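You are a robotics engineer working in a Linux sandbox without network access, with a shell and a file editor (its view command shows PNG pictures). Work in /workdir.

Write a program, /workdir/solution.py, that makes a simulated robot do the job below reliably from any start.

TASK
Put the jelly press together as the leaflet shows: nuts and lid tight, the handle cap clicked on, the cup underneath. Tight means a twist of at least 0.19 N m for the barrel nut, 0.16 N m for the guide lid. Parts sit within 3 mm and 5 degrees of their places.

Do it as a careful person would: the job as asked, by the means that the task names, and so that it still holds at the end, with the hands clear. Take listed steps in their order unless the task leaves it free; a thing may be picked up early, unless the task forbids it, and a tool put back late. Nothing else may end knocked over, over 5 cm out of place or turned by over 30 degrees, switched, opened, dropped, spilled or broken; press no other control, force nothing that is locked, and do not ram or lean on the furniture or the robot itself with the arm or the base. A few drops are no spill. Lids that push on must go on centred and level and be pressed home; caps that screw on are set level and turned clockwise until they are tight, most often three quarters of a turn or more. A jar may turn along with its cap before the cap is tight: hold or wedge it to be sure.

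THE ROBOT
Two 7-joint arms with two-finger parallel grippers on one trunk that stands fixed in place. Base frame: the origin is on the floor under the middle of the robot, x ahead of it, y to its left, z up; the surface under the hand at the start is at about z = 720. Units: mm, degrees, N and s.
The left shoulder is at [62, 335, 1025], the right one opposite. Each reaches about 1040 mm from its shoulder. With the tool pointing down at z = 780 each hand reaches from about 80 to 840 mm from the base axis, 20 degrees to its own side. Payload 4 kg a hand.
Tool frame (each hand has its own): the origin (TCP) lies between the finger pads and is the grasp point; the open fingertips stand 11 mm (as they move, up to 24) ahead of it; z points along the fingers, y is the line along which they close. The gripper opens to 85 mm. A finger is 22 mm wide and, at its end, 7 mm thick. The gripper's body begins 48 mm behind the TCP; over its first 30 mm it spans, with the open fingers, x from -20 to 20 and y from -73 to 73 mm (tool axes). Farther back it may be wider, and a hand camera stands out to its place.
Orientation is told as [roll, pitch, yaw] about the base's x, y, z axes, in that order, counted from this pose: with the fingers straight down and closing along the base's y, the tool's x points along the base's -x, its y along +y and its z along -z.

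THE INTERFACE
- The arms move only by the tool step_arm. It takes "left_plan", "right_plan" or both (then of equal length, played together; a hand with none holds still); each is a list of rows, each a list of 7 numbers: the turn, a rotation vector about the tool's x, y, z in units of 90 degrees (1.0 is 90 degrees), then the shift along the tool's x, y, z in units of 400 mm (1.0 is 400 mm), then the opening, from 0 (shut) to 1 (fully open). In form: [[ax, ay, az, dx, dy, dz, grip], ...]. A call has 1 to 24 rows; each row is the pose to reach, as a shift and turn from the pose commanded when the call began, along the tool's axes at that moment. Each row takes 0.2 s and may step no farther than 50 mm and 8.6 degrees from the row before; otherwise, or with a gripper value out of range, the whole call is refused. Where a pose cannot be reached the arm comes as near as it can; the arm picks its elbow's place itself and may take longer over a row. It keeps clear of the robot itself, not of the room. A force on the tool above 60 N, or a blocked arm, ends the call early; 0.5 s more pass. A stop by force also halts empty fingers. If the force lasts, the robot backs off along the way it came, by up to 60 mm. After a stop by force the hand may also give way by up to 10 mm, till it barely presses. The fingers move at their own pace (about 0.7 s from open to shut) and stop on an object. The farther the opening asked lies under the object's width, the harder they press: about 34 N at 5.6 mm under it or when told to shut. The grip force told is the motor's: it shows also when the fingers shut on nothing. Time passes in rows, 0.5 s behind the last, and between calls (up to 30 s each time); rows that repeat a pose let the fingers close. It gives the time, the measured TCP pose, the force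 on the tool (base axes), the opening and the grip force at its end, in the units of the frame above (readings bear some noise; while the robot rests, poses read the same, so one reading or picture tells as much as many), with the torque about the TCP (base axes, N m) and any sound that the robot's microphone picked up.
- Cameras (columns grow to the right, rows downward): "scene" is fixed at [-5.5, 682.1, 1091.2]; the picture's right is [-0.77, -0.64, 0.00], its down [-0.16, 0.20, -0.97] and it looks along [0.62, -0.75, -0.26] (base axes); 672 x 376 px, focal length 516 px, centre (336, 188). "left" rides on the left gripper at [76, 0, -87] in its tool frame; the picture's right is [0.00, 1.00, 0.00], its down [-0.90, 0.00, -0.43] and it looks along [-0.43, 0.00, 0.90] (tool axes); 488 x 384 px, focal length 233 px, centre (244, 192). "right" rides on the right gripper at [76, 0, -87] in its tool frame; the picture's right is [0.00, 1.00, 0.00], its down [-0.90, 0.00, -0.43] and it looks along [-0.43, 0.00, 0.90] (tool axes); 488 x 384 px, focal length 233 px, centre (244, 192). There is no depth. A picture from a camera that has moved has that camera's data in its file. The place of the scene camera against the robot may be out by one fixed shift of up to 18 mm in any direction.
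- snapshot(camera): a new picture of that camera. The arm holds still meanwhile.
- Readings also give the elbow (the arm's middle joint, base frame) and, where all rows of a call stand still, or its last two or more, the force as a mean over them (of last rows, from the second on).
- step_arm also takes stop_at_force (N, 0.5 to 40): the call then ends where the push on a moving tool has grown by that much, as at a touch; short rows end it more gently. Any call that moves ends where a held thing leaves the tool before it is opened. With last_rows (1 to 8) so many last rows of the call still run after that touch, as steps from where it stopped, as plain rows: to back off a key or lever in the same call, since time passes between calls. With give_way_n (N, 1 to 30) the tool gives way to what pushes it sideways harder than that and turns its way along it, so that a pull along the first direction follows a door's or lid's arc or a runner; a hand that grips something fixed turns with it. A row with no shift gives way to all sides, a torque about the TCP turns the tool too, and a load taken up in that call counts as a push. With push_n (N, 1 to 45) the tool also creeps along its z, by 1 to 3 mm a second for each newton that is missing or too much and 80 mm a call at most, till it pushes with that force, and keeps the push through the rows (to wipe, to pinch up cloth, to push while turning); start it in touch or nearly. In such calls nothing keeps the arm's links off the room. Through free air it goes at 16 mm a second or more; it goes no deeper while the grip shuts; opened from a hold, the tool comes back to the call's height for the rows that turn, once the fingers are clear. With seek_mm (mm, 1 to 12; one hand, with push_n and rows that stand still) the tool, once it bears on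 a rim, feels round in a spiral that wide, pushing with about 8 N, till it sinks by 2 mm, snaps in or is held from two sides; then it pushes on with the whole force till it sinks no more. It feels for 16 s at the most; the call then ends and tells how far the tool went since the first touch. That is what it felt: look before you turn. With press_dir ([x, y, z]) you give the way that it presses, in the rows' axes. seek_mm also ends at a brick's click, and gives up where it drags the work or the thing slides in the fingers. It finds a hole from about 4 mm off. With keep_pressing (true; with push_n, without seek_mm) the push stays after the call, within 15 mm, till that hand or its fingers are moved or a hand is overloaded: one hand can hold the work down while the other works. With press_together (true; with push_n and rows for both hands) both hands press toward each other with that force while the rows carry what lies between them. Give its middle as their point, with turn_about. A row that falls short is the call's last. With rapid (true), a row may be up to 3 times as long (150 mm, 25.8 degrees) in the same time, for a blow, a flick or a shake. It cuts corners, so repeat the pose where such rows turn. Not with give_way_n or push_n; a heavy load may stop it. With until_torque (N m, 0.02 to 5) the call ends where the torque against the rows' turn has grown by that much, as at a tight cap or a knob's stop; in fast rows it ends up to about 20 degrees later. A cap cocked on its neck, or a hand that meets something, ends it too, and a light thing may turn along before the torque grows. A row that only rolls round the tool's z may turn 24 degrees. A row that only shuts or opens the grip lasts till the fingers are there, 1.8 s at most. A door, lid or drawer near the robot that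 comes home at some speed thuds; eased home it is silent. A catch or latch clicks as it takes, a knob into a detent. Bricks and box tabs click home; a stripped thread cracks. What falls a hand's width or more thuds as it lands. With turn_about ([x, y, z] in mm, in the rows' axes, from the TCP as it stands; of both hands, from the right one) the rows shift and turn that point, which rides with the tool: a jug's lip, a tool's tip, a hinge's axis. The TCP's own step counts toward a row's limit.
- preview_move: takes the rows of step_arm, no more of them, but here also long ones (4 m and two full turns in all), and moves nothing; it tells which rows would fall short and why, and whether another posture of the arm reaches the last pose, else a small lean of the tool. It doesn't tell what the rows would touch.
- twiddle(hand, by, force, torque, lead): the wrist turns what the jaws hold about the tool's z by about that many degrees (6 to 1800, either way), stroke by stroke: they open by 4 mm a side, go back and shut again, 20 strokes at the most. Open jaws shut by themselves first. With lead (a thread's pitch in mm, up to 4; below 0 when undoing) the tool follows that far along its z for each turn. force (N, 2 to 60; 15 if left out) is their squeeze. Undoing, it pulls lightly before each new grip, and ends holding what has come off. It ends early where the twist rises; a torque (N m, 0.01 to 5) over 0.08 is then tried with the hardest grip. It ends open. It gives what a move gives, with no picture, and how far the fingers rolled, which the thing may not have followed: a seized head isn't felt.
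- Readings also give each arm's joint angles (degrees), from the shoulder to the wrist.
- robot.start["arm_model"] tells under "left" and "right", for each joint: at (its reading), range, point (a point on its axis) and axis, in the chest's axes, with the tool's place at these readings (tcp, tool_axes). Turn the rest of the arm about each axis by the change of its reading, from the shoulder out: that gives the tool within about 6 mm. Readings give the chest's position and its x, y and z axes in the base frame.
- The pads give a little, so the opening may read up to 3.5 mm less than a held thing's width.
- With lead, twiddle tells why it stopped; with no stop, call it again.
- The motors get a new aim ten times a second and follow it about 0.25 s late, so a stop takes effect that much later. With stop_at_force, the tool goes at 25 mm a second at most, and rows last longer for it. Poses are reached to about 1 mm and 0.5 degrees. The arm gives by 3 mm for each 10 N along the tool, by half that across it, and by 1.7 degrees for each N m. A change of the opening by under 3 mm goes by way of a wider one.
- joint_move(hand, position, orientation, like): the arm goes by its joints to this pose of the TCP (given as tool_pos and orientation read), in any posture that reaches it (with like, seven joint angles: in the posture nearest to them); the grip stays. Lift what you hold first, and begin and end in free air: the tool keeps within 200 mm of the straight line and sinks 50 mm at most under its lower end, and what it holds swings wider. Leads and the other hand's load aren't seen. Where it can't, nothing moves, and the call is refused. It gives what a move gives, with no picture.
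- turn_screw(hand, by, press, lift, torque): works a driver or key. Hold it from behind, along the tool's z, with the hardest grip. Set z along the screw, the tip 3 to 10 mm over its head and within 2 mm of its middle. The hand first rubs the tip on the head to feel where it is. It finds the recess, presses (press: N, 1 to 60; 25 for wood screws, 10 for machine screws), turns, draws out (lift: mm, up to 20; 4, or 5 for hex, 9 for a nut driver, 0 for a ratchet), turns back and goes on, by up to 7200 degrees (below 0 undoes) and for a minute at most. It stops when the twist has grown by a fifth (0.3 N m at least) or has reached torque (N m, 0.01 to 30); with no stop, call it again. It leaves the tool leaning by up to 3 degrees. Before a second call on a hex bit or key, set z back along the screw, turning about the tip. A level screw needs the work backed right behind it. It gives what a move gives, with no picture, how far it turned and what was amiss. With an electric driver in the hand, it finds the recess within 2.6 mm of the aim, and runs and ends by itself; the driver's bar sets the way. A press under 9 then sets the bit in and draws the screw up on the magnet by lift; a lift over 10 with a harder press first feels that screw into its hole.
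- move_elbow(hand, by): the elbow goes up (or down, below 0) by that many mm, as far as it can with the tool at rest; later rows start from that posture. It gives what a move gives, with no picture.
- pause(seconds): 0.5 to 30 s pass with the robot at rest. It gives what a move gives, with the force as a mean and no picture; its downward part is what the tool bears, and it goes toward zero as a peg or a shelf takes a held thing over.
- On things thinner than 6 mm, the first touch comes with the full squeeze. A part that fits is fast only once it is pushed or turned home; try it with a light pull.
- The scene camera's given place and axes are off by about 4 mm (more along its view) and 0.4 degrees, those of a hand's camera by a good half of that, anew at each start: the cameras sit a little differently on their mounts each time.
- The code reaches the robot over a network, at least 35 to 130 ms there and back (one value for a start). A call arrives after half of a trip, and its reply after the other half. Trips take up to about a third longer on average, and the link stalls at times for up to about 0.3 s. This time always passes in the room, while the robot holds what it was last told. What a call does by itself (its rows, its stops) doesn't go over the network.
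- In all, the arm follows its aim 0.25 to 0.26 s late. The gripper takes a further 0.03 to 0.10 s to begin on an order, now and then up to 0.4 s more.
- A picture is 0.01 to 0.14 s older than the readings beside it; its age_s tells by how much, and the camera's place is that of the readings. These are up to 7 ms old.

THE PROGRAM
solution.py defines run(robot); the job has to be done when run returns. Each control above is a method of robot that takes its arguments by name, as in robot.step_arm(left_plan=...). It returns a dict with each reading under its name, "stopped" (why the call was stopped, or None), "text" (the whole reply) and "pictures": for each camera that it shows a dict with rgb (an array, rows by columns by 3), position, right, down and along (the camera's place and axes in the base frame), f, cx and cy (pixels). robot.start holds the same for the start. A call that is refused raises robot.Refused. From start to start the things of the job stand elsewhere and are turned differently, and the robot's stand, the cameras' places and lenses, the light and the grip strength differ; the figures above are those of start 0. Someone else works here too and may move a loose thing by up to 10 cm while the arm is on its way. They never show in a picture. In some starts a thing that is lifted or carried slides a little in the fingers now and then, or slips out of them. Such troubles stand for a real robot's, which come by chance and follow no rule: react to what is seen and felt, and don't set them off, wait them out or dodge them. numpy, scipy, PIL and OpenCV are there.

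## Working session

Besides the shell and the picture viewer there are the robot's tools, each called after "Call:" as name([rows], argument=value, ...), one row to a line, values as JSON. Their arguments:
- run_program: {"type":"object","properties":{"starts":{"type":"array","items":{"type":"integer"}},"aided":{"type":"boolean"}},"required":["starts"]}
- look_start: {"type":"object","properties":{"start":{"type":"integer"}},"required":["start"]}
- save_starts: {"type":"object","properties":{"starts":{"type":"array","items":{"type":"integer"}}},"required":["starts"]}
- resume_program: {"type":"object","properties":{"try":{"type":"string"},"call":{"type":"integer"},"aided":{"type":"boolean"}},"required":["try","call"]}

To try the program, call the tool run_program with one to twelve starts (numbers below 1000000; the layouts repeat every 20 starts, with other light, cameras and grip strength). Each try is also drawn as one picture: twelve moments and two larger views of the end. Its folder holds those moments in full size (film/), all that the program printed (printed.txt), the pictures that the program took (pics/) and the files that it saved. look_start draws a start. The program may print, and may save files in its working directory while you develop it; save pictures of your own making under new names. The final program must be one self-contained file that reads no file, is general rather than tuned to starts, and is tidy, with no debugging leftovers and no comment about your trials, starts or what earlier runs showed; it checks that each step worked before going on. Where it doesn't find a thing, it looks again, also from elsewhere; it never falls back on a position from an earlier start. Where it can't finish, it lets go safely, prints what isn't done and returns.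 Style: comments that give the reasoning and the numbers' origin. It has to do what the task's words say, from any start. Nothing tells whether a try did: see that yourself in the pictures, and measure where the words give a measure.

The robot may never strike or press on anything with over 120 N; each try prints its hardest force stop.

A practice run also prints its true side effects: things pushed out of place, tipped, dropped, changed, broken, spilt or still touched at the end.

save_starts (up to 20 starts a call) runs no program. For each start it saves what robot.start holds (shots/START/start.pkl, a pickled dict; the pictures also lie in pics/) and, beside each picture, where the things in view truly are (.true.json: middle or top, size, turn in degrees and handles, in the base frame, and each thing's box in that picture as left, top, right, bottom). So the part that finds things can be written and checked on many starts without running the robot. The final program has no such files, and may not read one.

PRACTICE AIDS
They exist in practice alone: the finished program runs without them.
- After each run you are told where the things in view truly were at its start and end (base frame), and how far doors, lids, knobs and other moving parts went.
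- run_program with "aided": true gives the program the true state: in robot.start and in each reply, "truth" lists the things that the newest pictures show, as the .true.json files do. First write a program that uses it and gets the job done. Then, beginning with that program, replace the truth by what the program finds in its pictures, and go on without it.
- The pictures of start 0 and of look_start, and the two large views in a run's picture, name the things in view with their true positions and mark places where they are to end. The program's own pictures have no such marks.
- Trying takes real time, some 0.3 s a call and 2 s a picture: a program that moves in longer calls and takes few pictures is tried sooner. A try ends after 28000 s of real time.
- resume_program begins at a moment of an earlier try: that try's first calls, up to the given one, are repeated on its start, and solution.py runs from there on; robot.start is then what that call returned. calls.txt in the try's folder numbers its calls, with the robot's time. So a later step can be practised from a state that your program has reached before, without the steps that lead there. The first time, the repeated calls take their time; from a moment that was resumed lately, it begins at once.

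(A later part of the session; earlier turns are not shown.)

```bash
cd /workdir; ls runs; cat $(ls -d runs/* | tail -1)/printed.txt | cut -c1-300 | head -22
```

```text
002_start2
003_start2
004_start4
005_start4
006_start4
007_start4
008_start4
009_start4
<class 'list'> [{'name': 'press stand', 'centre': [450.0, 18.0, 779.0], 'size': [170.0, 150.0, 119.0], 'yaw': -90.0, 'tilt': 0, 'foot_top_z': [720.0, 839.0]}, {'name': 'catch cup', 'centre': [282.0, -120.0, 741.0], 'size': [57.0, 110.0, 42.0], 'yaw': 91.0, 'tilt': 0, 'foot_top_z': [720.0, 762.0]}, {
{'name': 'handle bar', 'centre': [289.0, 99.0, 727.0], 'size': [90.0, 18.0, 14.0], 'yaw': -53.0, 'tilt': 0, 'foot_top_z': [720.0, 734.0]}
 grip t306.1 p[288.4, 98.4, 747.5] o[0.0, 0.1, 126.4] F[0.1, 0.1, 0.1] T[0.02, -0.02, 0.02] w17.8 gf22.8 stop=None {'truth': [{'name': 'press stand', 'centre': [450.0, 18.0, 779.0], 'size': [170.0, 150.0, 119.0], 'yaw': -90.0, 'tilt': 0, 'foot_top_z': [720.0, 839.0]}, {'name': 'catch cup', 'centre':
over [439.6         17.69922846 956.50004323] t317.1 p[440.0, 17.7, 956.4] o[0.3, 0.1, -90.2] F[-0.2, 0.1, 0.4] T[0.0, 0.0, -0.03] w17.8 gf23.0 stop=None {'truth': [{'name': 'press stand', 'centre': [450.0, 18.0, 779.0], 'size': [170.0, 150.0, 119.0], 'yaw': -90.0, 'tilt': 0, 'foot_top_z': [720.0, 8
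 down t319.9 p[440.2, 17.9, 930.7] o[0.3, 0.1, -89.7] F[-1.1, -1.0, -0.1] T[0.01, 0.04, 0.01] w17.8 gf22.7 stop=stopped in row 11 (right hand): the force on the tool changed by {'truth': [{'name': 'press stand', 'centre': [450.0, 18.0, 779.0], 'size': [170.0, 150.0, 119.0], 'yaw': -90.0, 'tilt': 0, 
bar bottom 183.1999567684611
 grip t320.9 p[440.2, 17.9, 930.6] o[0.2, 0.0, -89.7] F[-0.8, -1.2, 0.1] T[0.0, 0.04, -0.01] w34.2 gf0.1 stop=None {'truth': [{'name': 'press stand', 'centre': [450.0, 18.0, 779.0], 'size': [170.0, 150.0, 119.0], 'yaw': -90.0, 'tilt': 0, 'foot_top_z': [720.0, 839.0]}, {'name': 'catch cup', 'centre':
 grip t329.8 p[203.8, 30.4, 747.6] o[0.5, 0.1, -90.3] F[0.1, -0.4, -0.6] T[0.0, -0.03, -0.03] w19.9 gf23.1 stop=None {'truth': [{'name': 'press stand', 'centre': [450.0, 18.0, 779.0], 'size': [170.0, 150.0, 119.0], 'yaw': -90.0, 'tilt': 0, 'foot_top_z': [720.0, 839.0]}, {'name': 'catch cup', 'centre
over [439.6         17.61216275 956.50083689] t339.7 p[440.2, 17.1, 956.5] o[-0.2, -0.1, -90.1] F[1.5, 0.3, -0.1] T[0.01, -0.03, 0.0] w19.9 gf22.9 stop=None {'truth': [{'name': 'press stand', 'centre': [450.0, 18.0, 779.0], 'size': [170.0, 150.0, 119.0], 'yaw': -90.0, 'tilt': 0, 'foot_top_z': [720.0
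 down t341.6 p[440.2, 17.4, 946.4] o[-0.2, -0.1, -90.1] F[-0.4, 0.9, 0.7] T[-0.02, 0.01, 0.03] w19.9 gf22.8 stop=stopped in row 6 (right hand): the force on the tool changed by {'truth': [{'name': 'press stand', 'centre': [450.0, 18.0, 779.0], 'size': [170.0, 150.0, 119.0], 'yaw': -90.0, 'tilt': 0, 
cap bottom 198.8991631126613
push 8 t343.3 p[440.2, 17.6, 946.0] o[0.0, 0.1, -90.1] F[-0.2, -1.0, 7.5] T[-0.02, 0.01, 0.02] w19.9 gf22.5 stop=None {'truth': [{'name': 'press stand', 'centre': [450.0, 18.0, 779.0], 'size': [170.0, 150.0, 119.0], 'yaw': -90.0, 'tilt': 0, 'foot_top_z': [720.0, 839.0]}, {'name': 'catch cup', 'centr
cap bottom 198.49916311266134
push 14 t344.9 p[440.4, 18.3, 945.1] o[0.1, 0.2, -90.1] F[-1.1, -0.4, 13.8] T[-0.04, 0.03, -0.01] w19.9 gf22.8 stop=None {'heard': 'snap', 'truth': [{'name': 'press stand', 'centre': [450.0, 18.0, 779.0], 'size': [170.0, 150.0, 119.0], 'yaw': -90.0, 'tilt': 0, 'foot_top_z': [720.0, 839.0]}, {'name':
cap bottom 197.59916311266136
push 20 t346.5 p[440.4, 18.6, 939.7] o[0.1, 0.3, -90.1] F[-2.5, -0.2, 16.6] T[-0.03, 0.08, -0.02] w19.5 gf23.0 stop=None {'truth': [{'name': 'press stand', 'centre': [450.0, 18.0, 779.0], 'size': [170.0, 150.0, 119.0], 'yaw': -90.0, 'tilt': 0, 'foot_top_z': [720.0, 839.0]}, {'name': 'catch cup', 'ce
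cap bottom 192.19916311266138
push 28 t348.1 p[440.6, 19.2, 925.5] o[0.2, 0.4, -90.1] F[-2.8, -0.4, 18.3] T[0.03, 0.02, -0.04] w19.2 gf22.8 stop=None {'truth': [{'name': 'press stand', 'centre': [450.0, 18.0, 779.0], 'size': [170.0, 150.0, 119.0], 'yaw': -90.0, 'tilt': 0, 'foot_top_z': [720.0, 839.0]}, {'name': 'catch cup', 'cen
cap bottom 177.99916311266134
pull t349.4 p[440.6, 19.1, 925.3] o[0.1, 0.3, -90.1] F[-3.2, -0.8, 13.8] T[0.0, -0.04, -0.03] w19.2 gf22.8 stop=None {'truth': [{'name': 'press stand', 'centre': [450.0, 18.0, 779.0], 'size': [170.0, 150.0, 119.0], 'yaw': -90.0, 'tilt': 0, 'foot_top_z': [720.0, 839.0]}, {'name': 'catch cup', 'centre
 grip t350.8 p[440.3, 18.7, 925.4] o[0.1, 0.3, -90.1] F[0.8, 0.9, -0.7] T[0.01, 0.04, 0.01] w34.5 gf0.0 stop=None {'truth': [{'name': 'press stand', 'centre': [450.0, 18.0, 779.0], 'size': [170.0, 150.0, 119.0], 'yaw': -90.0, 'tilt': 0, 'foot_top_z': [720.0, 839.0]}, {'name': 'catch cup', 'centre': 
 grip t362.0 p[327.1, -120.5, 766.3] o[0.4, -15.0, 180.0] F[0.0, -0.2, 0.3] T[0.0, 0.03, -0.05] w14.2 gf22.8 stop=None {'truth': [{'name': 'press stand', 'centre': [450.0, 18.0, 779.0], 'size': [170.0, 150.0, 119.0], 'yaw': -90.0, 'tilt': 0, 'foot_top_z': [720.0, 839.0]}, {'name': 'catch cup', 'cent
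```

```bash
cd /workdir; ls -la . tools runs
```

```text
.:
total 88
drwxr-xr-x  8 agent agent 4096 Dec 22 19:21 .
drwxr-xr-x 22 root  root  4096 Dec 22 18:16 ..
-rw-r--r--  1 agent agent 2112 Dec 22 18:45 exp4.py
-rw-r--r--  1 agent agent 1109 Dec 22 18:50 exp5.py
-rw-r--r--  1 agent agent 2453 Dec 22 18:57 exp6.py
-rw-r--r--  1 agent agent  703 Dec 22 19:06 exp7.py
-rw-r--r--  1 agent agent 2202 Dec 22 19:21 exp8.py
-rw-r--r--  1 agent agent 1460 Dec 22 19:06 exp_h.py
-rw-r--r--  1 agent agent  664 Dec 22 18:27 explore1.py
-rw-r--r--  1 agent agent 2191 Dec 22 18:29 explore2.py
-rw-r--r--  1 agent agent 2078 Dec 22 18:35 explore3.py
-rw-r--r--  1 agent agent 1822 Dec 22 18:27 lib0.py
-rw-r--r--  1 agent agent 3518 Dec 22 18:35 lib1.py
drwxr-xr-x  2 agent agent 4096 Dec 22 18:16 pics
drwxr-xr-x 10 agent agent 4096 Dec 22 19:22 runs
drwxr-xr-x 22 agent agent 4096 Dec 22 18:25 shots
-rw-r--r--  1 agent agent 7180 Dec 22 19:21 solution.py
drwxr-xr-x  3 agent agent 4096 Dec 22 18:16 start0
drwxr-xr-x  2 agent agent 4096 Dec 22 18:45 tools
drwxr-xr-x  2 agent agent 4096 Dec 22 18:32 view

runs:
total 40
drwxr-xr-x 10 agent agent 4096 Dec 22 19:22 .
drwxr-xr-x  8 agent agent 4096 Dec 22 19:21 ..
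drwxr-xr-x  4 agent agent 4096 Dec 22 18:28 002_start2
drwxr-xr-x  4 agent agent 4096 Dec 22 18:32 003_start2
drwxr-xr-x  4 agent agent 4096 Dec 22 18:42 004_start4
drwxr-xr-x  4 agent agent 4096 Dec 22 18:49 005_start4
drwxr-xr-x  4 agent agent 4096 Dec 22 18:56 006_start4
drwxr-xr-x  4 agent agent 4096 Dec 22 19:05 007_start4
drwxr-xr-x  4 agent agent 4096 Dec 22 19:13 008_start4
drwxr-xr-x  4 agent agent 4096 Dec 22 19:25 009_start4

tools:
total 68
drwxr-xr-x 2 agent agent 4096 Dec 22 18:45 .
drwxr-xr-x 8 agent agent 4096 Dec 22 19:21 ..
-rw-r--r-- 1 agent agent 1348 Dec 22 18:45 all.pkl
-rw-r--r-- 1 agent agent 1951 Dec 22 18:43 ba.py
-rw-r--r-- 1 agent agent 6749 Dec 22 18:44 dimfit.py
-rw-r--r-- 1 agent agent  776 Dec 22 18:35 dims1.py
-rw-r--r-- 1 agent agent  710 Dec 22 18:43 dims2.py
-rw-r--r-- 1 agent agent  757 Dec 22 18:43 dims3.py
-rw-r--r-- 1 agent agent 1276 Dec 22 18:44 dims4.py
-rw-r--r-- 1 agent agent 1827 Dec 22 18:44 dims5.py
-rw-r--r-- 1 agent agent  670 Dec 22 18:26 layouts.py
-rw-r--r-- 1 agent agent  776 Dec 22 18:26 layouts2.py
-rw-r--r-- 1 agent agent 1560 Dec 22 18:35 models_dev.py
-rw-r--r-- 1 agent agent  729 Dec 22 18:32 mont.py
-rw-r--r-- 1 agent agent  557 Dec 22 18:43 st.pkl
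-rw-r--r-- 1 agent agent  589 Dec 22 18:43 st2.pkl
```

```bash
cd /workdir; cat lib1.py; cat exp_h.py; cat tools/dimfit.py; cat tools/models_dev.py
```

```text
import numpy as np, math, json, pickle
from scipy.spatial.transform import Rotation as Rot
R0 = np.diag([-1.0, 1.0, -1.0])
def ori2R(o): return Rot.from_euler('xyz', o, degrees=True).as_matrix() @ R0
def R2ori(R): return Rot.from_matrix(R @ R0.T).as_euler('xyz', degrees=True)
def Rz(a): return Rot.from_euler('z', a, degrees=True).as_matrix()
def wrap(a): return (a+180) % 360-180
CAM = np.array([76., 0, -87])
class Bot:
    def __init__(s, robot):
        s.robot = robot; s.r = robot.start
    def call(s, name, **kw):
        r = getattr(s.robot, name)(**kw)
        if 'left_tool_pos' in r: s.r = r
        return r
class Arm:
    def __init__(s, bot, side):
        s.bot, s.side = bot, side
        s.g = min(1.0, bot.r[side+'_gripper_width']/85)
        s.sh = np.array([61., 335 if side == 'left' else -335, 1025])
    @property
    def p(s): return np.array(s.bot.r[s.side+'_tool_pos'], float)
    @property
    def o(s): return np.array(s.bot.r[s.side+'_orientation'], float)
    @property
    def R(s): return ori2R(s.o)
    @property
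    def q(s): return np.array(s.bot.r[s.side+'_joint angles'], float)
    @property
    def F(s): return np.array(s.bot.r[s.side+'_wrist_force'], float)
    @property
    def T(s): return np.array(s.bot.r[s.side+'_wrist_torque'], float)
    @property
    def w(s): return s.bot.r[s.side+'_gripper_width']
    def st(s): 
        r=s.bot.r
        return 't%.1f p%s o%s F%s T%s w%.1f gf%.1f stop=%s'%(r['time'],s.p.tolist(),s.o.tolist(),s.F.tolist(),s.T.tolist(),s.w,r[s.side+'_grasp_force'],r['stopped'])
    def azim(s, p, R):
        w = p-309.5*R[:, 2]-s.sh
        return math.degrees(math.atan2(w[1], w[0]))
    def reach(s, p, o):
        return np.linalg.norm(np.asarray(p)-309.5*ori2R(o)[:, 2]-s.sh)
    def row(s, p, R, g):
        rv = Rot.from_matrix(s.R.T @ R).as_rotvec(degrees=True)/90
        d = s.R.T @ (np.asarray(p)-s.p)/400
        return [float(v) for v in (*rv, *d, g)]
    def move(s, p=None, o=None, g=None, step=40, rstep=8, hold=0, unwind=True, **kw):
        p0, o0 = s.p, s.o
        p = p0 if p is None else np.asarray(p, float); o = o0 if o is None else np.asarray(o, float); g = s.g if g is None else g
        do = wrap(o-o0)
        if unwind:
            j7 = s.q[6]*(1 if s.side == 'left' else -1)+wrap(s.azim(p, ori2R(o))-s.azim(p0, s.R))
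            do[2] = min((do[2]+k for k in (-360, 0, 360)), key=lambda d: max(abs(j7-d), 172)*10+abs(d)/100)
        n = max(1, math.ceil(max(np.linalg.norm(p-p0)/step, np.linalg.norm(do)/rstep)))
        P = [(p0+(p-p0)*(i+1)/n, ori2R(o0+do*(i+1)/n)) for i in range(n)]
        P += [P[-1]]*hold
        while P:
            c, P = P[:20], P[20:]
            if np.linalg.norm(c[0][0]-s.p) > 49 or np.linalg.norm(s.row(*c[0], 0)[:3])*90 > 8.55:
                print('fell short', s.st()); return s.bot.r
            r = s.bot.call('step_arm', **{s.side+'_plan': [s.row(a, b, g) for a, b in c]}, **kw)
            s.g = g
            if r['stopped']:
                return r
        return r
    def fine(s, p, o, n=3):
        for i in range(n):
            e = np.linalg.norm(s.p-p); a = np.abs(wrap(s.o-o)).max()
            if e < .18 and a < .11: break
            s.move(p, o, unwind=False)
    def snap(s): return s.bot.call('snapshot', camera=s.side)['pictures'][s.side]
def lookpose(tgt, dist, pitch, yaw, up=0.15):
    R = ori2R([0, pitch, yaw])
    d = R @ np.array([-0.43, 0, 0.9025])-up*(R @ np.array([-0.9025, 0, -0.43]))
    return np.array(tgt)-d/np.linalg.norm(d)*dist-R @ CAM
def extra(r):
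    keys=[k for k in r if not k.startswith(('left_','right_','chest','stopped')) and k not in('text','pictures','time') and 'joints allow' not in k]
    return {k:r[k] for k in keys}
def say(A,tag): print(tag,A.st()[:170],extra(A.bot.r))
def spin(A, deg, g, dz=0, step=24, hold=0, **kw):
    n=max(1,math.ceil(abs(deg)/step))
    rows=[[0,0,deg*(i+1)/n/90,0,0,dz*(i+1)/n/400,g] for i in range(n)]
    rows+=[rows[-1]]*hold
    r=A.bot.call('step_arm',**{A.side+'_plan':rows},**kw); A.g=g
    say(A,' spin %d'%deg); return r
def grip(A,g):
    r=A.bot.call('step_arm',**{A.side+'_plan':[[0,0,0,0,0,0,g]]}); A.g=g; say(A,' grip')
def down(A, dz, **kw):
    r=A.move(A.p-[0,0,dz], unwind=False, **kw); say(A,' down'); return r
def settle(A,p,o):
    for k in range(4):
        e=p-A.p
        if np.linalg.norm(e[:2])<.45 and abs(wrap(o-A.o)).max()<.35: break
        A.move(A.p+.5*e, A.o+.6*wrap(o-A.o), unwind=False)
def pick(A,xy,z,w,yaw,zc):
    o=np.array([0,0,yaw*1.])
    A.move([*A.p[:2],max(zc,A.p[2])],unwind=False)
    A.move([*xy,zc],o,g=w/85)
    A.move([*xy,720+z],o,step=30); settle(A,np.array([*xy,720+z]),o)
    off=A.p-[*xy,720]; off=A.R.T@off; off[1]=0
    grip(A,0); A.move([*xy,zc],o,step=35); A.snap()
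    return off
H=np.array([439.6,17.7])
def over(A,z,off,yaw):
    o=np.array([0,0,yaw*1.]); t=np.array([*H,720+z])+ori2R(o)@off
    A.move([*t[:2],A.p[2]],o); A.move(t,o,step=20); settle(A,t,o); say(A,'over %s'%t); A.snap()
"""dev tool: fit dimensions of parametric solids to pictures"""
import json, numpy as np, cv2
from PIL import Image
from scipy.spatial.transform import Rotation as Rot
from scipy.ndimage import map_coordinates
class V:
    def __init__(s, f):
        j=json.load(open(f[:-4]+'.json')); s.name=f
        s.rgb=np.array(Image.open(f).convert('RGB'))
        s.C=np.array(j['position']); R=np.array([j['right'],j['down'],j['along']]).T
        u,_,vt=np.linalg.svd(R); s.R=u@vt
        s.f,s.cx,s.cy=j['f'],j['cx']-.5,j['cy']-.5
        s.side='left' if 'left' in f else 'right'
        s.img=cv2.cvtColor(s.rgb.astype(np.float32)/255,cv2.COLOR_RGB2Lab)*np.float32([1,.6,.6])
    def pose(s,c):
        return s.C+s.R@c[:3], s.R@Rot.from_rotvec(c[3:6],degrees=True).as_matrix()
    def proj(s,P,c=np.zeros(6)):
        C,R=s.pose(c); q=(P-C)@R
        x=q[:,:2]/q[:,2:]
        if len(c)>6: x=x*(1+c[6]/100+c[7]/100*(x*x).sum(1))[:,None]
        return np.array([s.cx,s.cy])+s.f*x
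    def ray(s,uv,c=np.zeros(6)):
        C,R=s.pose(c); return C,R@np.array([(uv[0]-s.cx)/s.f,(uv[1]-s.cy)/s.f,1])
def inside(solids,P,e=0.35):
    m=np.zeros(P.shape[:-1],bool); x,y,z=P[...,0],P[...,1],P[...,2]
    for s in solids:
        if s[0]=='cyl':
            _,cx,cy,r,z0,z1=s; m|=((x-cx)**2+(y-cy)**2<(r-e)**2)&(z>z0+e)&(z<z1-e)
        elif s[0]=='box':
            _,x0,x1,y0,y1,z0,z1=s; m|=(x>x0+e)&(x<x1-e)&(y>y0+e)&(y<y1-e)&(z>z0+e)&(z<z1-e)
        elif s[0]=='hole':
            _,cx,cy,r,z0,z1=s; m&=~(((x-cx)**2+(y-cy)**2<(r+e)**2)&(z>z0-e)&(z<z1+e))
    return m
def edges(solids,C):
    P=[];T=[]
    for s in solids:
        if s[0] in('cyl','hole'):
            _,cx,cy,r,z0,z1=s
            a=np.linspace(0,2*np.pi,64 if r>15 else 32 if r>7.3 else 12,endpoint=False)
            for z in (z0,z1):
                P.append(np.c_[cx+r*np.cos(a),cy+r*np.sin(a),0*a+z]);T.append(np.c_[-np.sin(a),np.cos(a),0*a])
            if s[0]=='cyl':
                d=np.hypot(C[0]-cx,C[1]-cy); b=np.arctan2(C[1]-cy,C[0]-cx); h=np.arccos(min(1,r/d))
                z=np.linspace(z0,z1,14)[1:-1]
                for k in(b-h,b+h):
                    P.append(np.c_[0*z+cx+r*np.cos(k),0*z+cy+r*np.sin(k),z]);T.append(np.tile([0,0,1.],(len(z),1)))
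        else:
            b=np.array(s[1:]).reshape(3,2); t=np.linspace(0,1,22)[1:-1]
            for ax in range(3):
                o=[i for i in range(3) if i!=ax]
                tt=t if b[ax,1]-b[ax,0]>13.7 else np.array([.3,.5,.7])
                for i in(0,1):
                    for j in(0,1):
                        p=np.zeros((len(tt),3));p[:,ax]=b[ax,0]+tt*(b[ax,1]-b[ax,0]);p[:,o[0]]=b[o[0],i];p[:,o[1]]=b[o[1],j]
                        P.append(p);T.append(np.tile(np.eye(3)[ax],(len(tt),1)))
    return np.vstack(P),np.vstack(T)
def visible(solids,P,C):
    d=C-P; d/=np.linalg.norm(d,axis=1)[:,None]
    t=np.r_[np.arange(0,20,.5),np.arange(20,170,1.5)]
    return ~inside(solids,P[:,None]+d[:,None]*t[None,:,None]).any(1)
def frame(p):
    return Rot.from_euler('z',p['yaw'],degrees=True).as_matrix(), np.array([p['x'],p['y'],p['z']])
def search(v,uv,n,L):
    s=np.arange(-L-1,L+1.01,.25); t=np.c_[-n[:,1],n[:,0]]
    prof=0
    for k in(-1,0,1):
        q=(uv[:,None]+n[:,None]*s[None,:,None]+k*t[:,None]).astype(np.float32)
        prof=prof+cv2.remap(v.img,q[...,0],q[...,1],cv2.INTER_CUBIC)/3
    g=np.linalg.norm(prof[:,4:]-prof[:,:-4],axis=2); s=s[2:-2]
    pk=np.zeros_like(g); pk[:,1:-1]=np.where((g[:,1:-1]>=g[:,2:])&(g[:,1:-1]>g[:,:-2]),g[:,1:-1],0)
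    i=np.clip(np.argmax(pk*np.exp(-.5*(s/(.6*L))**2),1),1,len(s)-2); r=np.arange(len(i))
    a,b,c=g[r,i-1],g[r,i],g[r,i+1]
    return s[i]+.25*np.clip(.5*(a-c)/np.minimum(a-2*b+c,-1e-6),-1,1), pk[r,i]
def fingers(uv): return (uv[:,1]>218)&((np.abs(uv[:,0]-244)>72)|(uv[:,1]>290))
def fit(items,cam,free_cam=(),Ls=(5,4,3,2,2,1.5,1.5),verbose=True):
    """items: list of (model, params, free names, views)"""
    names=[(i,k) for i,it in enumerate(items) for k in it[2]]+[(s,j) for s in free_cam for j in range(len(cam[s]))]
    def get(): return np.array([items[a][1][b] if isinstance(a,int) else cam[a][b] for a,b in names],float)
    def put(x):
        for (a,b),val in zip(names,x):
            if isinstance(a,int): items[a][1][b]=float(val)
            else: cam[a][b]=val
    def pts(it,v):
        R,t=frame(it[1]); C=(v.pose(cam[v.side])[0]-t)@R
        so=it[0](it[1]); P,T=edges(so,C); return so,P,T,C,R,t
    for L in Ls:
        obs=[]
        for ii,it in enumerate(items):
            for v in it[3]:
                so,P,T,C,R,t=pts(it,v); c=cam[v.side]
                uv=v.proj(P@R.T+t,c); tt=v.proj((P+.1*T)@R.T+t,c)-uv
                ok=visible(so,P,C)&(uv[:,0]>6)&(uv[:,0]<481)&(uv[:,1]>6)&~fingers(uv)&(np.linalg.norm(tt,axis=1)>1e-2)
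                if not ok.any(): continue
                uv=uv[ok];tt=tt[ok];n=np.c_[-tt[:,1],tt[:,0]]/np.linalg.norm(tt,axis=1)[:,None]
                d,g=search(v,uv,n,L); w=np.clip((g-1.5)/8,0,1)
                obs.append((ii,v,ok,uv+n*d[:,None],n,w))
        def res(only=None):
            out=[]
            for ii,v,ok,q,n,w in obs:
                so,P,T,C,R,t=pts(items[ii],v)
                out.append(((v.proj(P[ok]@R.T+t,cam[v.side])-q)*n).sum(1))
            return np.concatenate(out)
        x=get(); r=res(); w0=np.concatenate([o[5] for o in obs]); J=[]
        for k in range(len(x)):
            y=x.copy();y[k]+=.01;put(y);J.append((res()-r)/.01)
        put(x);J=np.array(J).T; dx=0*x
        for _ in range(5):
            w=w0/(1+((r+J@dx)/(.25*L))**2)
            H=J.T@(J*w[:,None])+np.eye(len(x))*.05; dx=-np.linalg.solve(H,J.T@(w*r))
        put(x+dx)
    if verbose:
        print('rms',np.sqrt((w*(r+J@dx)**2).sum()/w.sum()),'n',w.sum())
        for it in items: print(it[0].__name__,{k:round(v,2) for k,v in it[1].items()})
        print({k:np.round(v,2).tolist() for k,v in cam.items()})
def draw(it,v,cam,sc=4,pad=12,size=None):
    R,t=frame(it[1]); c=cam[v.side]; C=(v.pose(c)[0]-t)@R; so=it[0](it[1]); P,T=edges(so,C)
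    uv=v.proj(P[visible(so,P,C)]@R.T+t,c)
    lo=np.maximum(uv.min(0)-pad,0).astype(int);hi=np.minimum(uv.max(0)+pad,[488,384]).astype(int)
    if size: sc=size/max(hi-lo)
    im=cv2.resize(v.rgb[lo[1]:hi[1],lo[0]:hi[0]],None,fx=sc,fy=sc,interpolation=cv2.INTER_CUBIC)
    im=(255*(im/255.)**.7).astype(np.uint8)
    for p in (uv-lo+.5)*sc-.5: cv2.circle(im,(int(round(p[0])),int(round(p[1]))),1,(255,0,255),-1)
    return im[::-1,::-1]
def sheet(ims,cols,f):
    w=max(i.shape[1] for i in ims);h=max(i.shape[0] for i in ims)
    W=np.zeros((h*((len(ims)+cols-1)//cols),w*cols,3),np.uint8)
    for k,i in enumerate(ims): W[k//cols*h:k//cols*h+i.shape[0],k%cols*w:k%cols*w+i.shape[1]]=i
    Image.fromarray(W).save(f)
def stand(p):
    return [('box',-p['bw'],p['bw'],p['bf'],p['bb'],0,p['bh']),('box',-p['tw'],p['tw'],p['tf'],p['tb'],p['t0'],p['t1']),('hole',0,0,p['hr'],p['t0'],p['t1']),
      ('box',-p['cw'],p['cw'],p['cf'],p['cb'],p['bh'],p['t0']),('cyl',p['sx'],0,p['sr'],p['t1'],p['sh']),('cyl',-p['sx'],0,p['sr'],p['t1'],p['sh'])]
def rails(p):
    return stand(p)+[('box',p['r0'],p['r1'],p['rf'],p['rb'],p['bh'],p['rh']),('box',-p['r1'],-p['r0'],p['rf'],p['rb'],p['bh'],p['rh']),('box',-p['kw'],p['kw'],p['kf'],p['kb'],p['bh'],p['kh'])]
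def lid(p): return [('cyl',0,0,p['r'],0,p['h']),('cyl',0,0,p['br'],p['h'],p['bh']),('hole',0,0,p['hr'],0,p['bh'])]
def plunger(p): return [('cyl',0,0,p['r'],0,p['h']),('cyl',0,0,p['rr'],p['h'],p['rh']),('cyl',0,0,p['tr'],p['rh'],p['th'])]
def cup(p): return [('cyl',0,0,p['r'],0,p['h']),('hole',0,0,p['ri'],p['fl'],p['h']),('box',-p['hw'],p['hw'],-p['hl'],-p['r']+.7,p['h0'],p['h1'])]
def nut(p): return [('cyl',0,0,p['r'],p['h0'],p['h']),('hole',0,0,p['ri'],p['h0'],p['h'])]
def cap(p): return [('cyl',0,0,p['r'],0,p['h'])]
def bar(p): return [('box',-p['l'],p['l'],-p['w'],p['w'],0,p['h']),('hole',0,0,p['ri'],0,p['h'])]
def basket(p): return [('cyl',0,0,p['r'],0,p['h']),('hole',0,0,p['ri'],p['fl'],p['h'])]
def barrel(p): return [('cyl',0,0,p['r'],0,p['h']),('hole',0,0,p['ri'],p['fl'],p['h']),('hole',0,0,p['r2'],0,p['fl']),
   ('box',p['r']-1,p['l'],-p['w'],p['w'],p['e0'],p['e1']),('box',-p['l'],1-p['r'],-p['w'],p['w'],p['e0'],p['e1']),('hole',p['hx'],0,p['hr'],p['e0'],p['e1']),('hole',-p['hx'],0,p['hr'],p['e0'],p['e1'])]
```

```bash
cd /workdir; cut -c1-260 runs/009_start4/printed.txt | tail -40; cat exp8.py
```

```text
<class 'list'> [{'name': 'press stand', 'centre': [450.0, 18.0, 779.0], 'size': [170.0, 150.0, 119.0], 'yaw': -90.0, 'tilt': 0, 'foot_top_z': [720.0, 839.0]}, {'name': 'catch cup', 'centre': [282.0, -120.0, 741.0], 'size': [57.0, 110.0, 42.0], 'yaw': 91.0, 'ti
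{'name': 'handle bar', 'centre': [289.0, 99.0, 727.0], 'size': [90.0, 18.0, 14.0], 'yaw': -53.0, 'tilt': 0, 'foot_top_z': [720.0, 734.0]}
 grip t306.1 p[288.4, 98.4, 747.5] o[0.0, 0.1, 126.4] F[0.1, 0.1, 0.1] T[0.02, -0.02, 0.02] w17.8 gf22.8 stop=None {'truth': [{'name': 'press stand', 'centre': [450.0, 18.0, 779.0], 'size': [170.0, 150.0, 119.0], 'yaw': -90.0, 'tilt': 0, 'foot_top_z': [720.0, 
over [439.6         17.69922846 956.50004323] t317.1 p[440.0, 17.7, 956.4] o[0.3, 0.1, -90.2] F[-0.2, 0.1, 0.4] T[0.0, 0.0, -0.03] w17.8 gf23.0 stop=None {'truth': [{'name': 'press stand', 'centre': [450.0, 18.0, 779.0], 'size': [170.0, 150.0, 119.0], 'yaw': -
 down t319.9 p[440.2, 17.9, 930.7] o[0.3, 0.1, -89.7] F[-1.1, -1.0, -0.1] T[0.01, 0.04, 0.01] w17.8 gf22.7 stop=stopped in row 11 (right hand): the force on the tool changed by {'truth': [{'name': 'press stand', 'centre': [450.0, 18.0, 779.0], 'size': [170.0, 
bar bottom 183.1999567684611
 grip t320.9 p[440.2, 17.9, 930.6] o[0.2, 0.0, -89.7] F[-0.8, -1.2, 0.1] T[0.0, 0.04, -0.01] w34.2 gf0.1 stop=None {'truth': [{'name': 'press stand', 'centre': [450.0, 18.0, 779.0], 'size': [170.0, 150.0, 119.0], 'yaw': -90.0, 'tilt': 0, 'foot_top_z': [720.0, 
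 grip t329.8 p[203.8, 30.4, 747.6] o[0.5, 0.1, -90.3] F[0.1, -0.4, -0.6] T[0.0, -0.03, -0.03] w19.9 gf23.1 stop=None {'truth': [{'name': 'press stand', 'centre': [450.0, 18.0, 779.0], 'size': [170.0, 150.0, 119.0], 'yaw': -90.0, 'tilt': 0, 'foot_top_z': [720.0
over [439.6         17.61216275 956.50083689] t339.7 p[440.2, 17.1, 956.5] o[-0.2, -0.1, -90.1] F[1.5, 0.3, -0.1] T[0.01, -0.03, 0.0] w19.9 gf22.9 stop=None {'truth': [{'name': 'press stand', 'centre': [450.0, 18.0, 779.0], 'size': [170.0, 150.0, 119.0], 'yaw'
 down t341.6 p[440.2, 17.4, 946.4] o[-0.2, -0.1, -90.1] F[-0.4, 0.9, 0.7] T[-0.02, 0.01, 0.03] w19.9 gf22.8 stop=stopped in row 6 (right hand): the force on the tool changed by {'truth': [{'name': 'press stand', 'centre': [450.0, 18.0, 779.0], 'size': [170.0, 
cap bottom 198.8991631126613
push 8 t343.3 p[440.2, 17.6, 946.0] o[0.0, 0.1, -90.1] F[-0.2, -1.0, 7.5] T[-0.02, 0.01, 0.02] w19.9 gf22.5 stop=None {'truth': [{'name': 'press stand', 'centre': [450.0, 18.0, 779.0], 'size': [170.0, 150.0, 119.0], 'yaw': -90.0, 'tilt': 0, 'foot_top_z': [720.
cap bottom 198.49916311266134
push 14 t344.9 p[440.4, 18.3, 945.1] o[0.1, 0.2, -90.1] F[-1.1, -0.4, 13.8] T[-0.04, 0.03, -0.01] w19.9 gf22.8 stop=None {'heard': 'snap', 'truth': [{'name': 'press stand', 'centre': [450.0, 18.0, 779.0], 'size': [170.0, 150.0, 119.0], 'yaw': -90.0, 'tilt': 0,
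cap bottom 197.59916311266136
push 20 t346.5 p[440.4, 18.6, 939.7] o[0.1, 0.3, -90.1] F[-2.5, -0.2, 16.6] T[-0.03, 0.08, -0.02] w19.5 gf23.0 stop=None {'truth': [{'name': 'press stand', 'centre': [450.0, 18.0, 779.0], 'size': [170.0, 150.0, 119.0], 'yaw': -90.0, 'tilt': 0, 'foot_top_z': [7
cap bottom 192.19916311266138
push 28 t348.1 p[440.6, 19.2, 925.5] o[0.2, 0.4, -90.1] F[-2.8, -0.4, 18.3] T[0.03, 0.02, -0.04] w19.2 gf22.8 stop=None {'truth': [{'name': 'press stand', 'centre': [450.0, 18.0, 779.0], 'size': [170.0, 150.0, 119.0], 'yaw': -90.0, 'tilt': 0, 'foot_top_z': [72
cap bottom 177.99916311266134
pull t349.4 p[440.6, 19.1, 925.3] o[0.1, 0.3, -90.1] F[-3.2, -0.8, 13.8] T[0.0, -0.04, -0.03] w19.2 gf22.8 stop=None {'truth': [{'name': 'press stand', 'centre': [450.0, 18.0, 779.0], 'size': [170.0, 150.0, 119.0], 'yaw': -90.0, 'tilt': 0, 'foot_top_z': [720.0
 grip t350.8 p[440.3, 18.7, 925.4] o[0.1, 0.3, -90.1] F[0.8, 0.9, -0.7] T[0.01, 0.04, 0.01] w34.5 gf0.0 stop=None {'truth': [{'name': 'press stand', 'centre': [450.0, 18.0, 779.0], 'size': [170.0, 150.0, 119.0], 'yaw': -90.0, 'tilt': 0, 'foot_top_z': [720.0, 8
 grip t362.0 p[327.1, -120.5, 766.3] o[0.4, -15.0, 180.0] F[0.0, -0.2, 0.3] T[0.0, 0.03, -0.05] w14.2 gf22.8 stop=None {'truth': [{'name': 'press stand', 'centre': [450.0, 18.0, 779.0], 'size': [170.0, 150.0, 119.0], 'yaw': -90.0, 'tilt': 0, 'foot_top_z': [720
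front t370.8 p[292.3, 16.5, 780.5] o[0.0, -15.1, 0.1] F[0.6, -0.9, 0.0] T[0.01, 0.01, -0.02] w14.2 gf23.3 stop=None {'truth': [{'name': 'press stand', 'centre': [450.0, 18.0, 779.0], 'size': [170.0, 150.0, 119.0], 'yaw': -90.0, 'tilt': 0, 'foot_top_z': [720.0,
in [366.92978636  17.80353296 778.3007973 ] t375.0 p[368.3, 19.0, 780.3] o[0.0, -15.1, 0.1] F[-1.0, -0.7, -0.7] T[0.02, 0.0, 0.04] w14.2 gf22.8 stop=stopped in row 16 (right hand): the force on the tool changed by  {'truth': [{'name': 'press stand', 'centre': 
down t376.3 p[368.2, 19.0, 780.2] o[-0.1, -15.2, 0.1] F[0.5, 0.2, 1.4] T[0.0, -0.01, 0.03] w14.2 gf23.1 stop=stopped in row 3 (right hand): the force on the tool changed by as {'truth': [{'name': 'press stand', 'centre': [450.0, 18.0, 779.0], 'size': [170.0, 1
 grip t377.3 p[368.1, 19.0, 780.2] o[-0.1, -15.2, 0.1] F[0.2, -0.8, -0.1] T[-0.03, 0.0, -0.01] w33.8 gf0.1 stop=None {'truth': [{'name': 'press stand', 'centre': [450.0, 18.0, 779.0], 'size': [170.0, 150.0, 119.0], 'yaw': -90.0, 'tilt': 0, 'foot_top_z': [720.0
def truth(r,name):
    return [t for t in r.get('truth',[]) if t['name']==name]
def run(robot):
    B = Bot(robot); L = Arm(B, 'left'); A = Arm(B, 'right'); A.g=1
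    # cap first would be out of order; bar first
    A.move([289,99,990],[0,0,127]); A.move([289,99,800],[0,0,127],g=.5)
    r=B.call('snapshot',camera='right'); print(type(r.get('truth')), str(r.get('truth'))[:300])
    T=r['truth']; T=T['things'] if isinstance(T,dict) and 'things' in T else T
    t=[t for t in T if t['name']=='handle bar'][0]; print(t)
    xy=np.array(t['centre'][:2])-.45; yaw=t['yaw']+180-.5
    off=pick(A,xy,27.5,40,yaw,800)
    A.move([*A.p[:2],990])
    over(A,209,off,-90); down(A,32,step=3,stop_at_force=4); A.snap()
    print('bar bottom',A.p[2]+off[2]-720)
    if A.p[2]+off[2]-720>186:
        r=B.call('step_arm',right_plan=[[0,0,0,0,0,0,0]]*3,push_n=8,seek_mm=3); say(A,'seek'); print(r['text'][-400:])
        print('bar bottom',A.p[2]+off[2]-720)
    grip(A,.4); A.move(A.p+[0,0,60]); A.snap()
    off=pick(A,(204.15,30.53),27.5,40,-90,990)
    over(A,209,off,-90); down(A,16,step=2,stop_at_force=4); A.snap(); print('cap bottom',A.p[2]+off[2]-720)
    for f in (8,14,20,28):
        r=B.call('step_arm',right_plan=[[0,0,0,0,0,0,0]]*5,push_n=f); say(A,'push %d'%f); print('cap bottom',A.p[2]+off[2]-720)
    A.snap()
    A.move(A.p+[0,0,3],step=1,stop_at_force=4,unwind=False); say(A,'pull')
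    grip(A,.4); A.move(A.p+[0,0,50]); A.snap()
    # cup: centre (254.43,-120.84), yaw 90.34 (handle along local -y)
    d=Rz(90.34)@[0,-1,0]; g=np.array([254.43,-120.84,0])+d*68
    o=np.array([0,-15,180.34]); R=ori2R(o)
    gp=g+[0,0,720+33]-R[:,2]*14
    A.move([*gp[:2],990],o,g=.45); A.move(gp+[0,0,50],o); A.snap(); A.move(gp,o,step=20); settle(A,gp,o); grip(A,0)
    off=A.R.T@(A.p-[254.43,-120.84,720])
    A.move(A.p+[0,0,130],unwind=False); A.snap()
    o=np.array([0,-15,0.]); R=ori2R(o)
    t=np.array([*H,732])+R@off
    A.move(t+[-75,0,130],o); A.move(t+[-75,0,2.5],o,step=30); say(A,'front'); A.snap()
    A.move(t+[4,0,2.5],o,step=5,stop_at_force=4); say(A,'in %s'%t); A.snap()
    A.move(A.p+[-.7,0,-5],o,step=2,stop_at_force=4); say(A,'down'); grip(A,.4)
    A.move(A.p-R[:,2]*70,o); A.snap()
```

```bash
cd /workdir; ls runs/009_start4 runs/009_start4/pics runs/009_start4/film; cut -c1-200 runs/009_start4/calls.txt | tail -20; cat shots/4/pics/*right*.true.json | head -80
```

```text
runs/009_start4:
calls.txt
film
film.png
pics
printed.txt
solution.py

runs/009_start4/film:
00_297s.png
01_297s.png
02_313s.png
03_313s.png
04_330s.png
05_330s.png
06_348s.png
07_348s.png
08_368s.png
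09_368s.png
10_378s.png
11_378s.png

runs/009_start4/pics:
211_right.json
211_right.png
214_right.json
214_right.png
222_right.json
222_right.png
231_right.json
231_right.png
233_right.json
233_right.png
236_right.json
236_right.png
245_right.json
245_right.png
252_right.json
252_right.png
254_right.json
254_right.png
260_right.json
260_right.png
264_right.json
264_right.png
267_right.json
267_right.png
275_right.json
275_right.png
280_right.json
280_right.png
282_right.json
282_right.png
286_right.json
286_right.png
228 356.4 s step_arm
229 356.4 s snapshot
230 357.6 s step_arm
231 358.4 s step_arm
232 359.2 s step_arm
233 360.0 s step_arm
234 360.8 s step_arm
235 362.0 s step_arm
236 363.3 s step_arm
237 363.4 s snapshot
238 368.0 s step_arm
239 369.2 s step_arm
240 370.8 s step_arm
241 370.9 s snapshot
242 375.0 s step_arm
243 375.1 s snapshot
244 376.3 s step_arm
245 377.3 s step_arm
246 378.2 s step_arm
247 378.3 s snapshot
{"time_s": 0.0, "things": [{"name": "press stand", "centre": [450.0, 18.0, 779.0], "size": [170.0, 150.0, 119.0], "yaw": -90.0, "tilt": 0, "foot_top_z": [720.0, 839.0], "box": [298, 96, 430, 190]}, {"name": "catch cup", "centre": [282.0, -120.0, 741.0], "size": [57.0, 110.0, 42.0], "yaw": 91.0, "tilt": 0, "foot_top_z": [720.0, 762.0], "box": [262, 0, 304, 72]}, {"name": "press barrel", "centre": [489.0, 183.0, 750.0], "size": [154.0, 49.0, 60.0], "yaw": 177.0, "tilt": 0, "foot_top_z": [720.0, 780.0], "box": [413, 119, 461, 198]}, {"name": "pierced basket", "centre": [278.0, 202.0, 753.0], "size": [43.0, 42.0, 67.0], "yaw": 161.0, "tilt": 0, "foot_top_z": [720.0, 787.0], "box": [464, 13, 488, 47]}, {"name": "plunger", "centre": [449.0, -110.0, 784.0], "size": [37.0, 36.0, 129.0], "yaw": -29.0, "tilt": 0, "foot_top_z": [720.0, 849.0], "box": [269,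 128, 293, 159]}, {"name": "handle bar", "centre": [289.0, 99.0, 727.0], "size": [90.0, 18.0, 14.0], "yaw": -53.0, "tilt": 0, "foot_top_z": [720.0, 734.0], "box": [384, 12, 448, 63]}, {"name": "barrel nut", "centre": [257.0, 14.0, 728.0], "size": [25.0, 24.0, 16.0], "yaw": 165.0, "tilt": 0, "foot_top_z": [720.0, 736.0], "box": [358, 3, 378, 25]}, {"name": "barrel nut", "centre": [302.0, 18.0, 728.0], "size": [25.0, 24.0, 16.0], "yaw": -75.0, "tilt": 0, "foot_top_z": [720.0, 736.0], "box": [354, 39, 373, 57]}, {"name": "guide lid", "centre": [579.0, -114.0, 736.0], "size": [58.0, 57.0, 32.0], "yaw": 0.0, "tilt": 0, "foot_top_z": [720.0, 752.0], "box": [260, 185, 288, 214]}, {"name": "handle cap", "centre": [205.0, 31.0, 728.0], "size": [20.0, 20.0, 16.0], "yaw": 53.0, "tilt": 0, "foot_top_z": [720.0, 735.0]}, {"name": "address label", "centre": [568.0, 326.0, 795.0], "size": [62.0, 100.0, 0.0], "yaw": -90.0, "tilt": 0, "foot_top_z": [794.0, 796.0]}, {"name": "red tape gun", "centre": [372.0, 323.0, 749.0], "size": [307.0, 125.0, 58.0], "yaw": 2.0, "tilt": 0, "foot_top_z": [720.0, 778.0], "handles": [[279.0, 302.0, 749.0]], "box": [460, 124, 488, 185]}, {"name": "label feeder", "centre": [601.0, 326.0, 757.0], "size": [120.0, 118.0, 75.0], "yaw": -90.0, "tilt": 0, "foot_top_z": [720.0, 795.0], "box": [436, 185, 488, 248]}, {"name": "leaflet", "centre": [733.0, 27.0, 853.0], "size": [420.0, 193.0, 265.0], "yaw": -89.0, "tilt": 0, "foot_top_z": [720.0, 985.0], "box": [241, 218, 468, 384]}]}
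```

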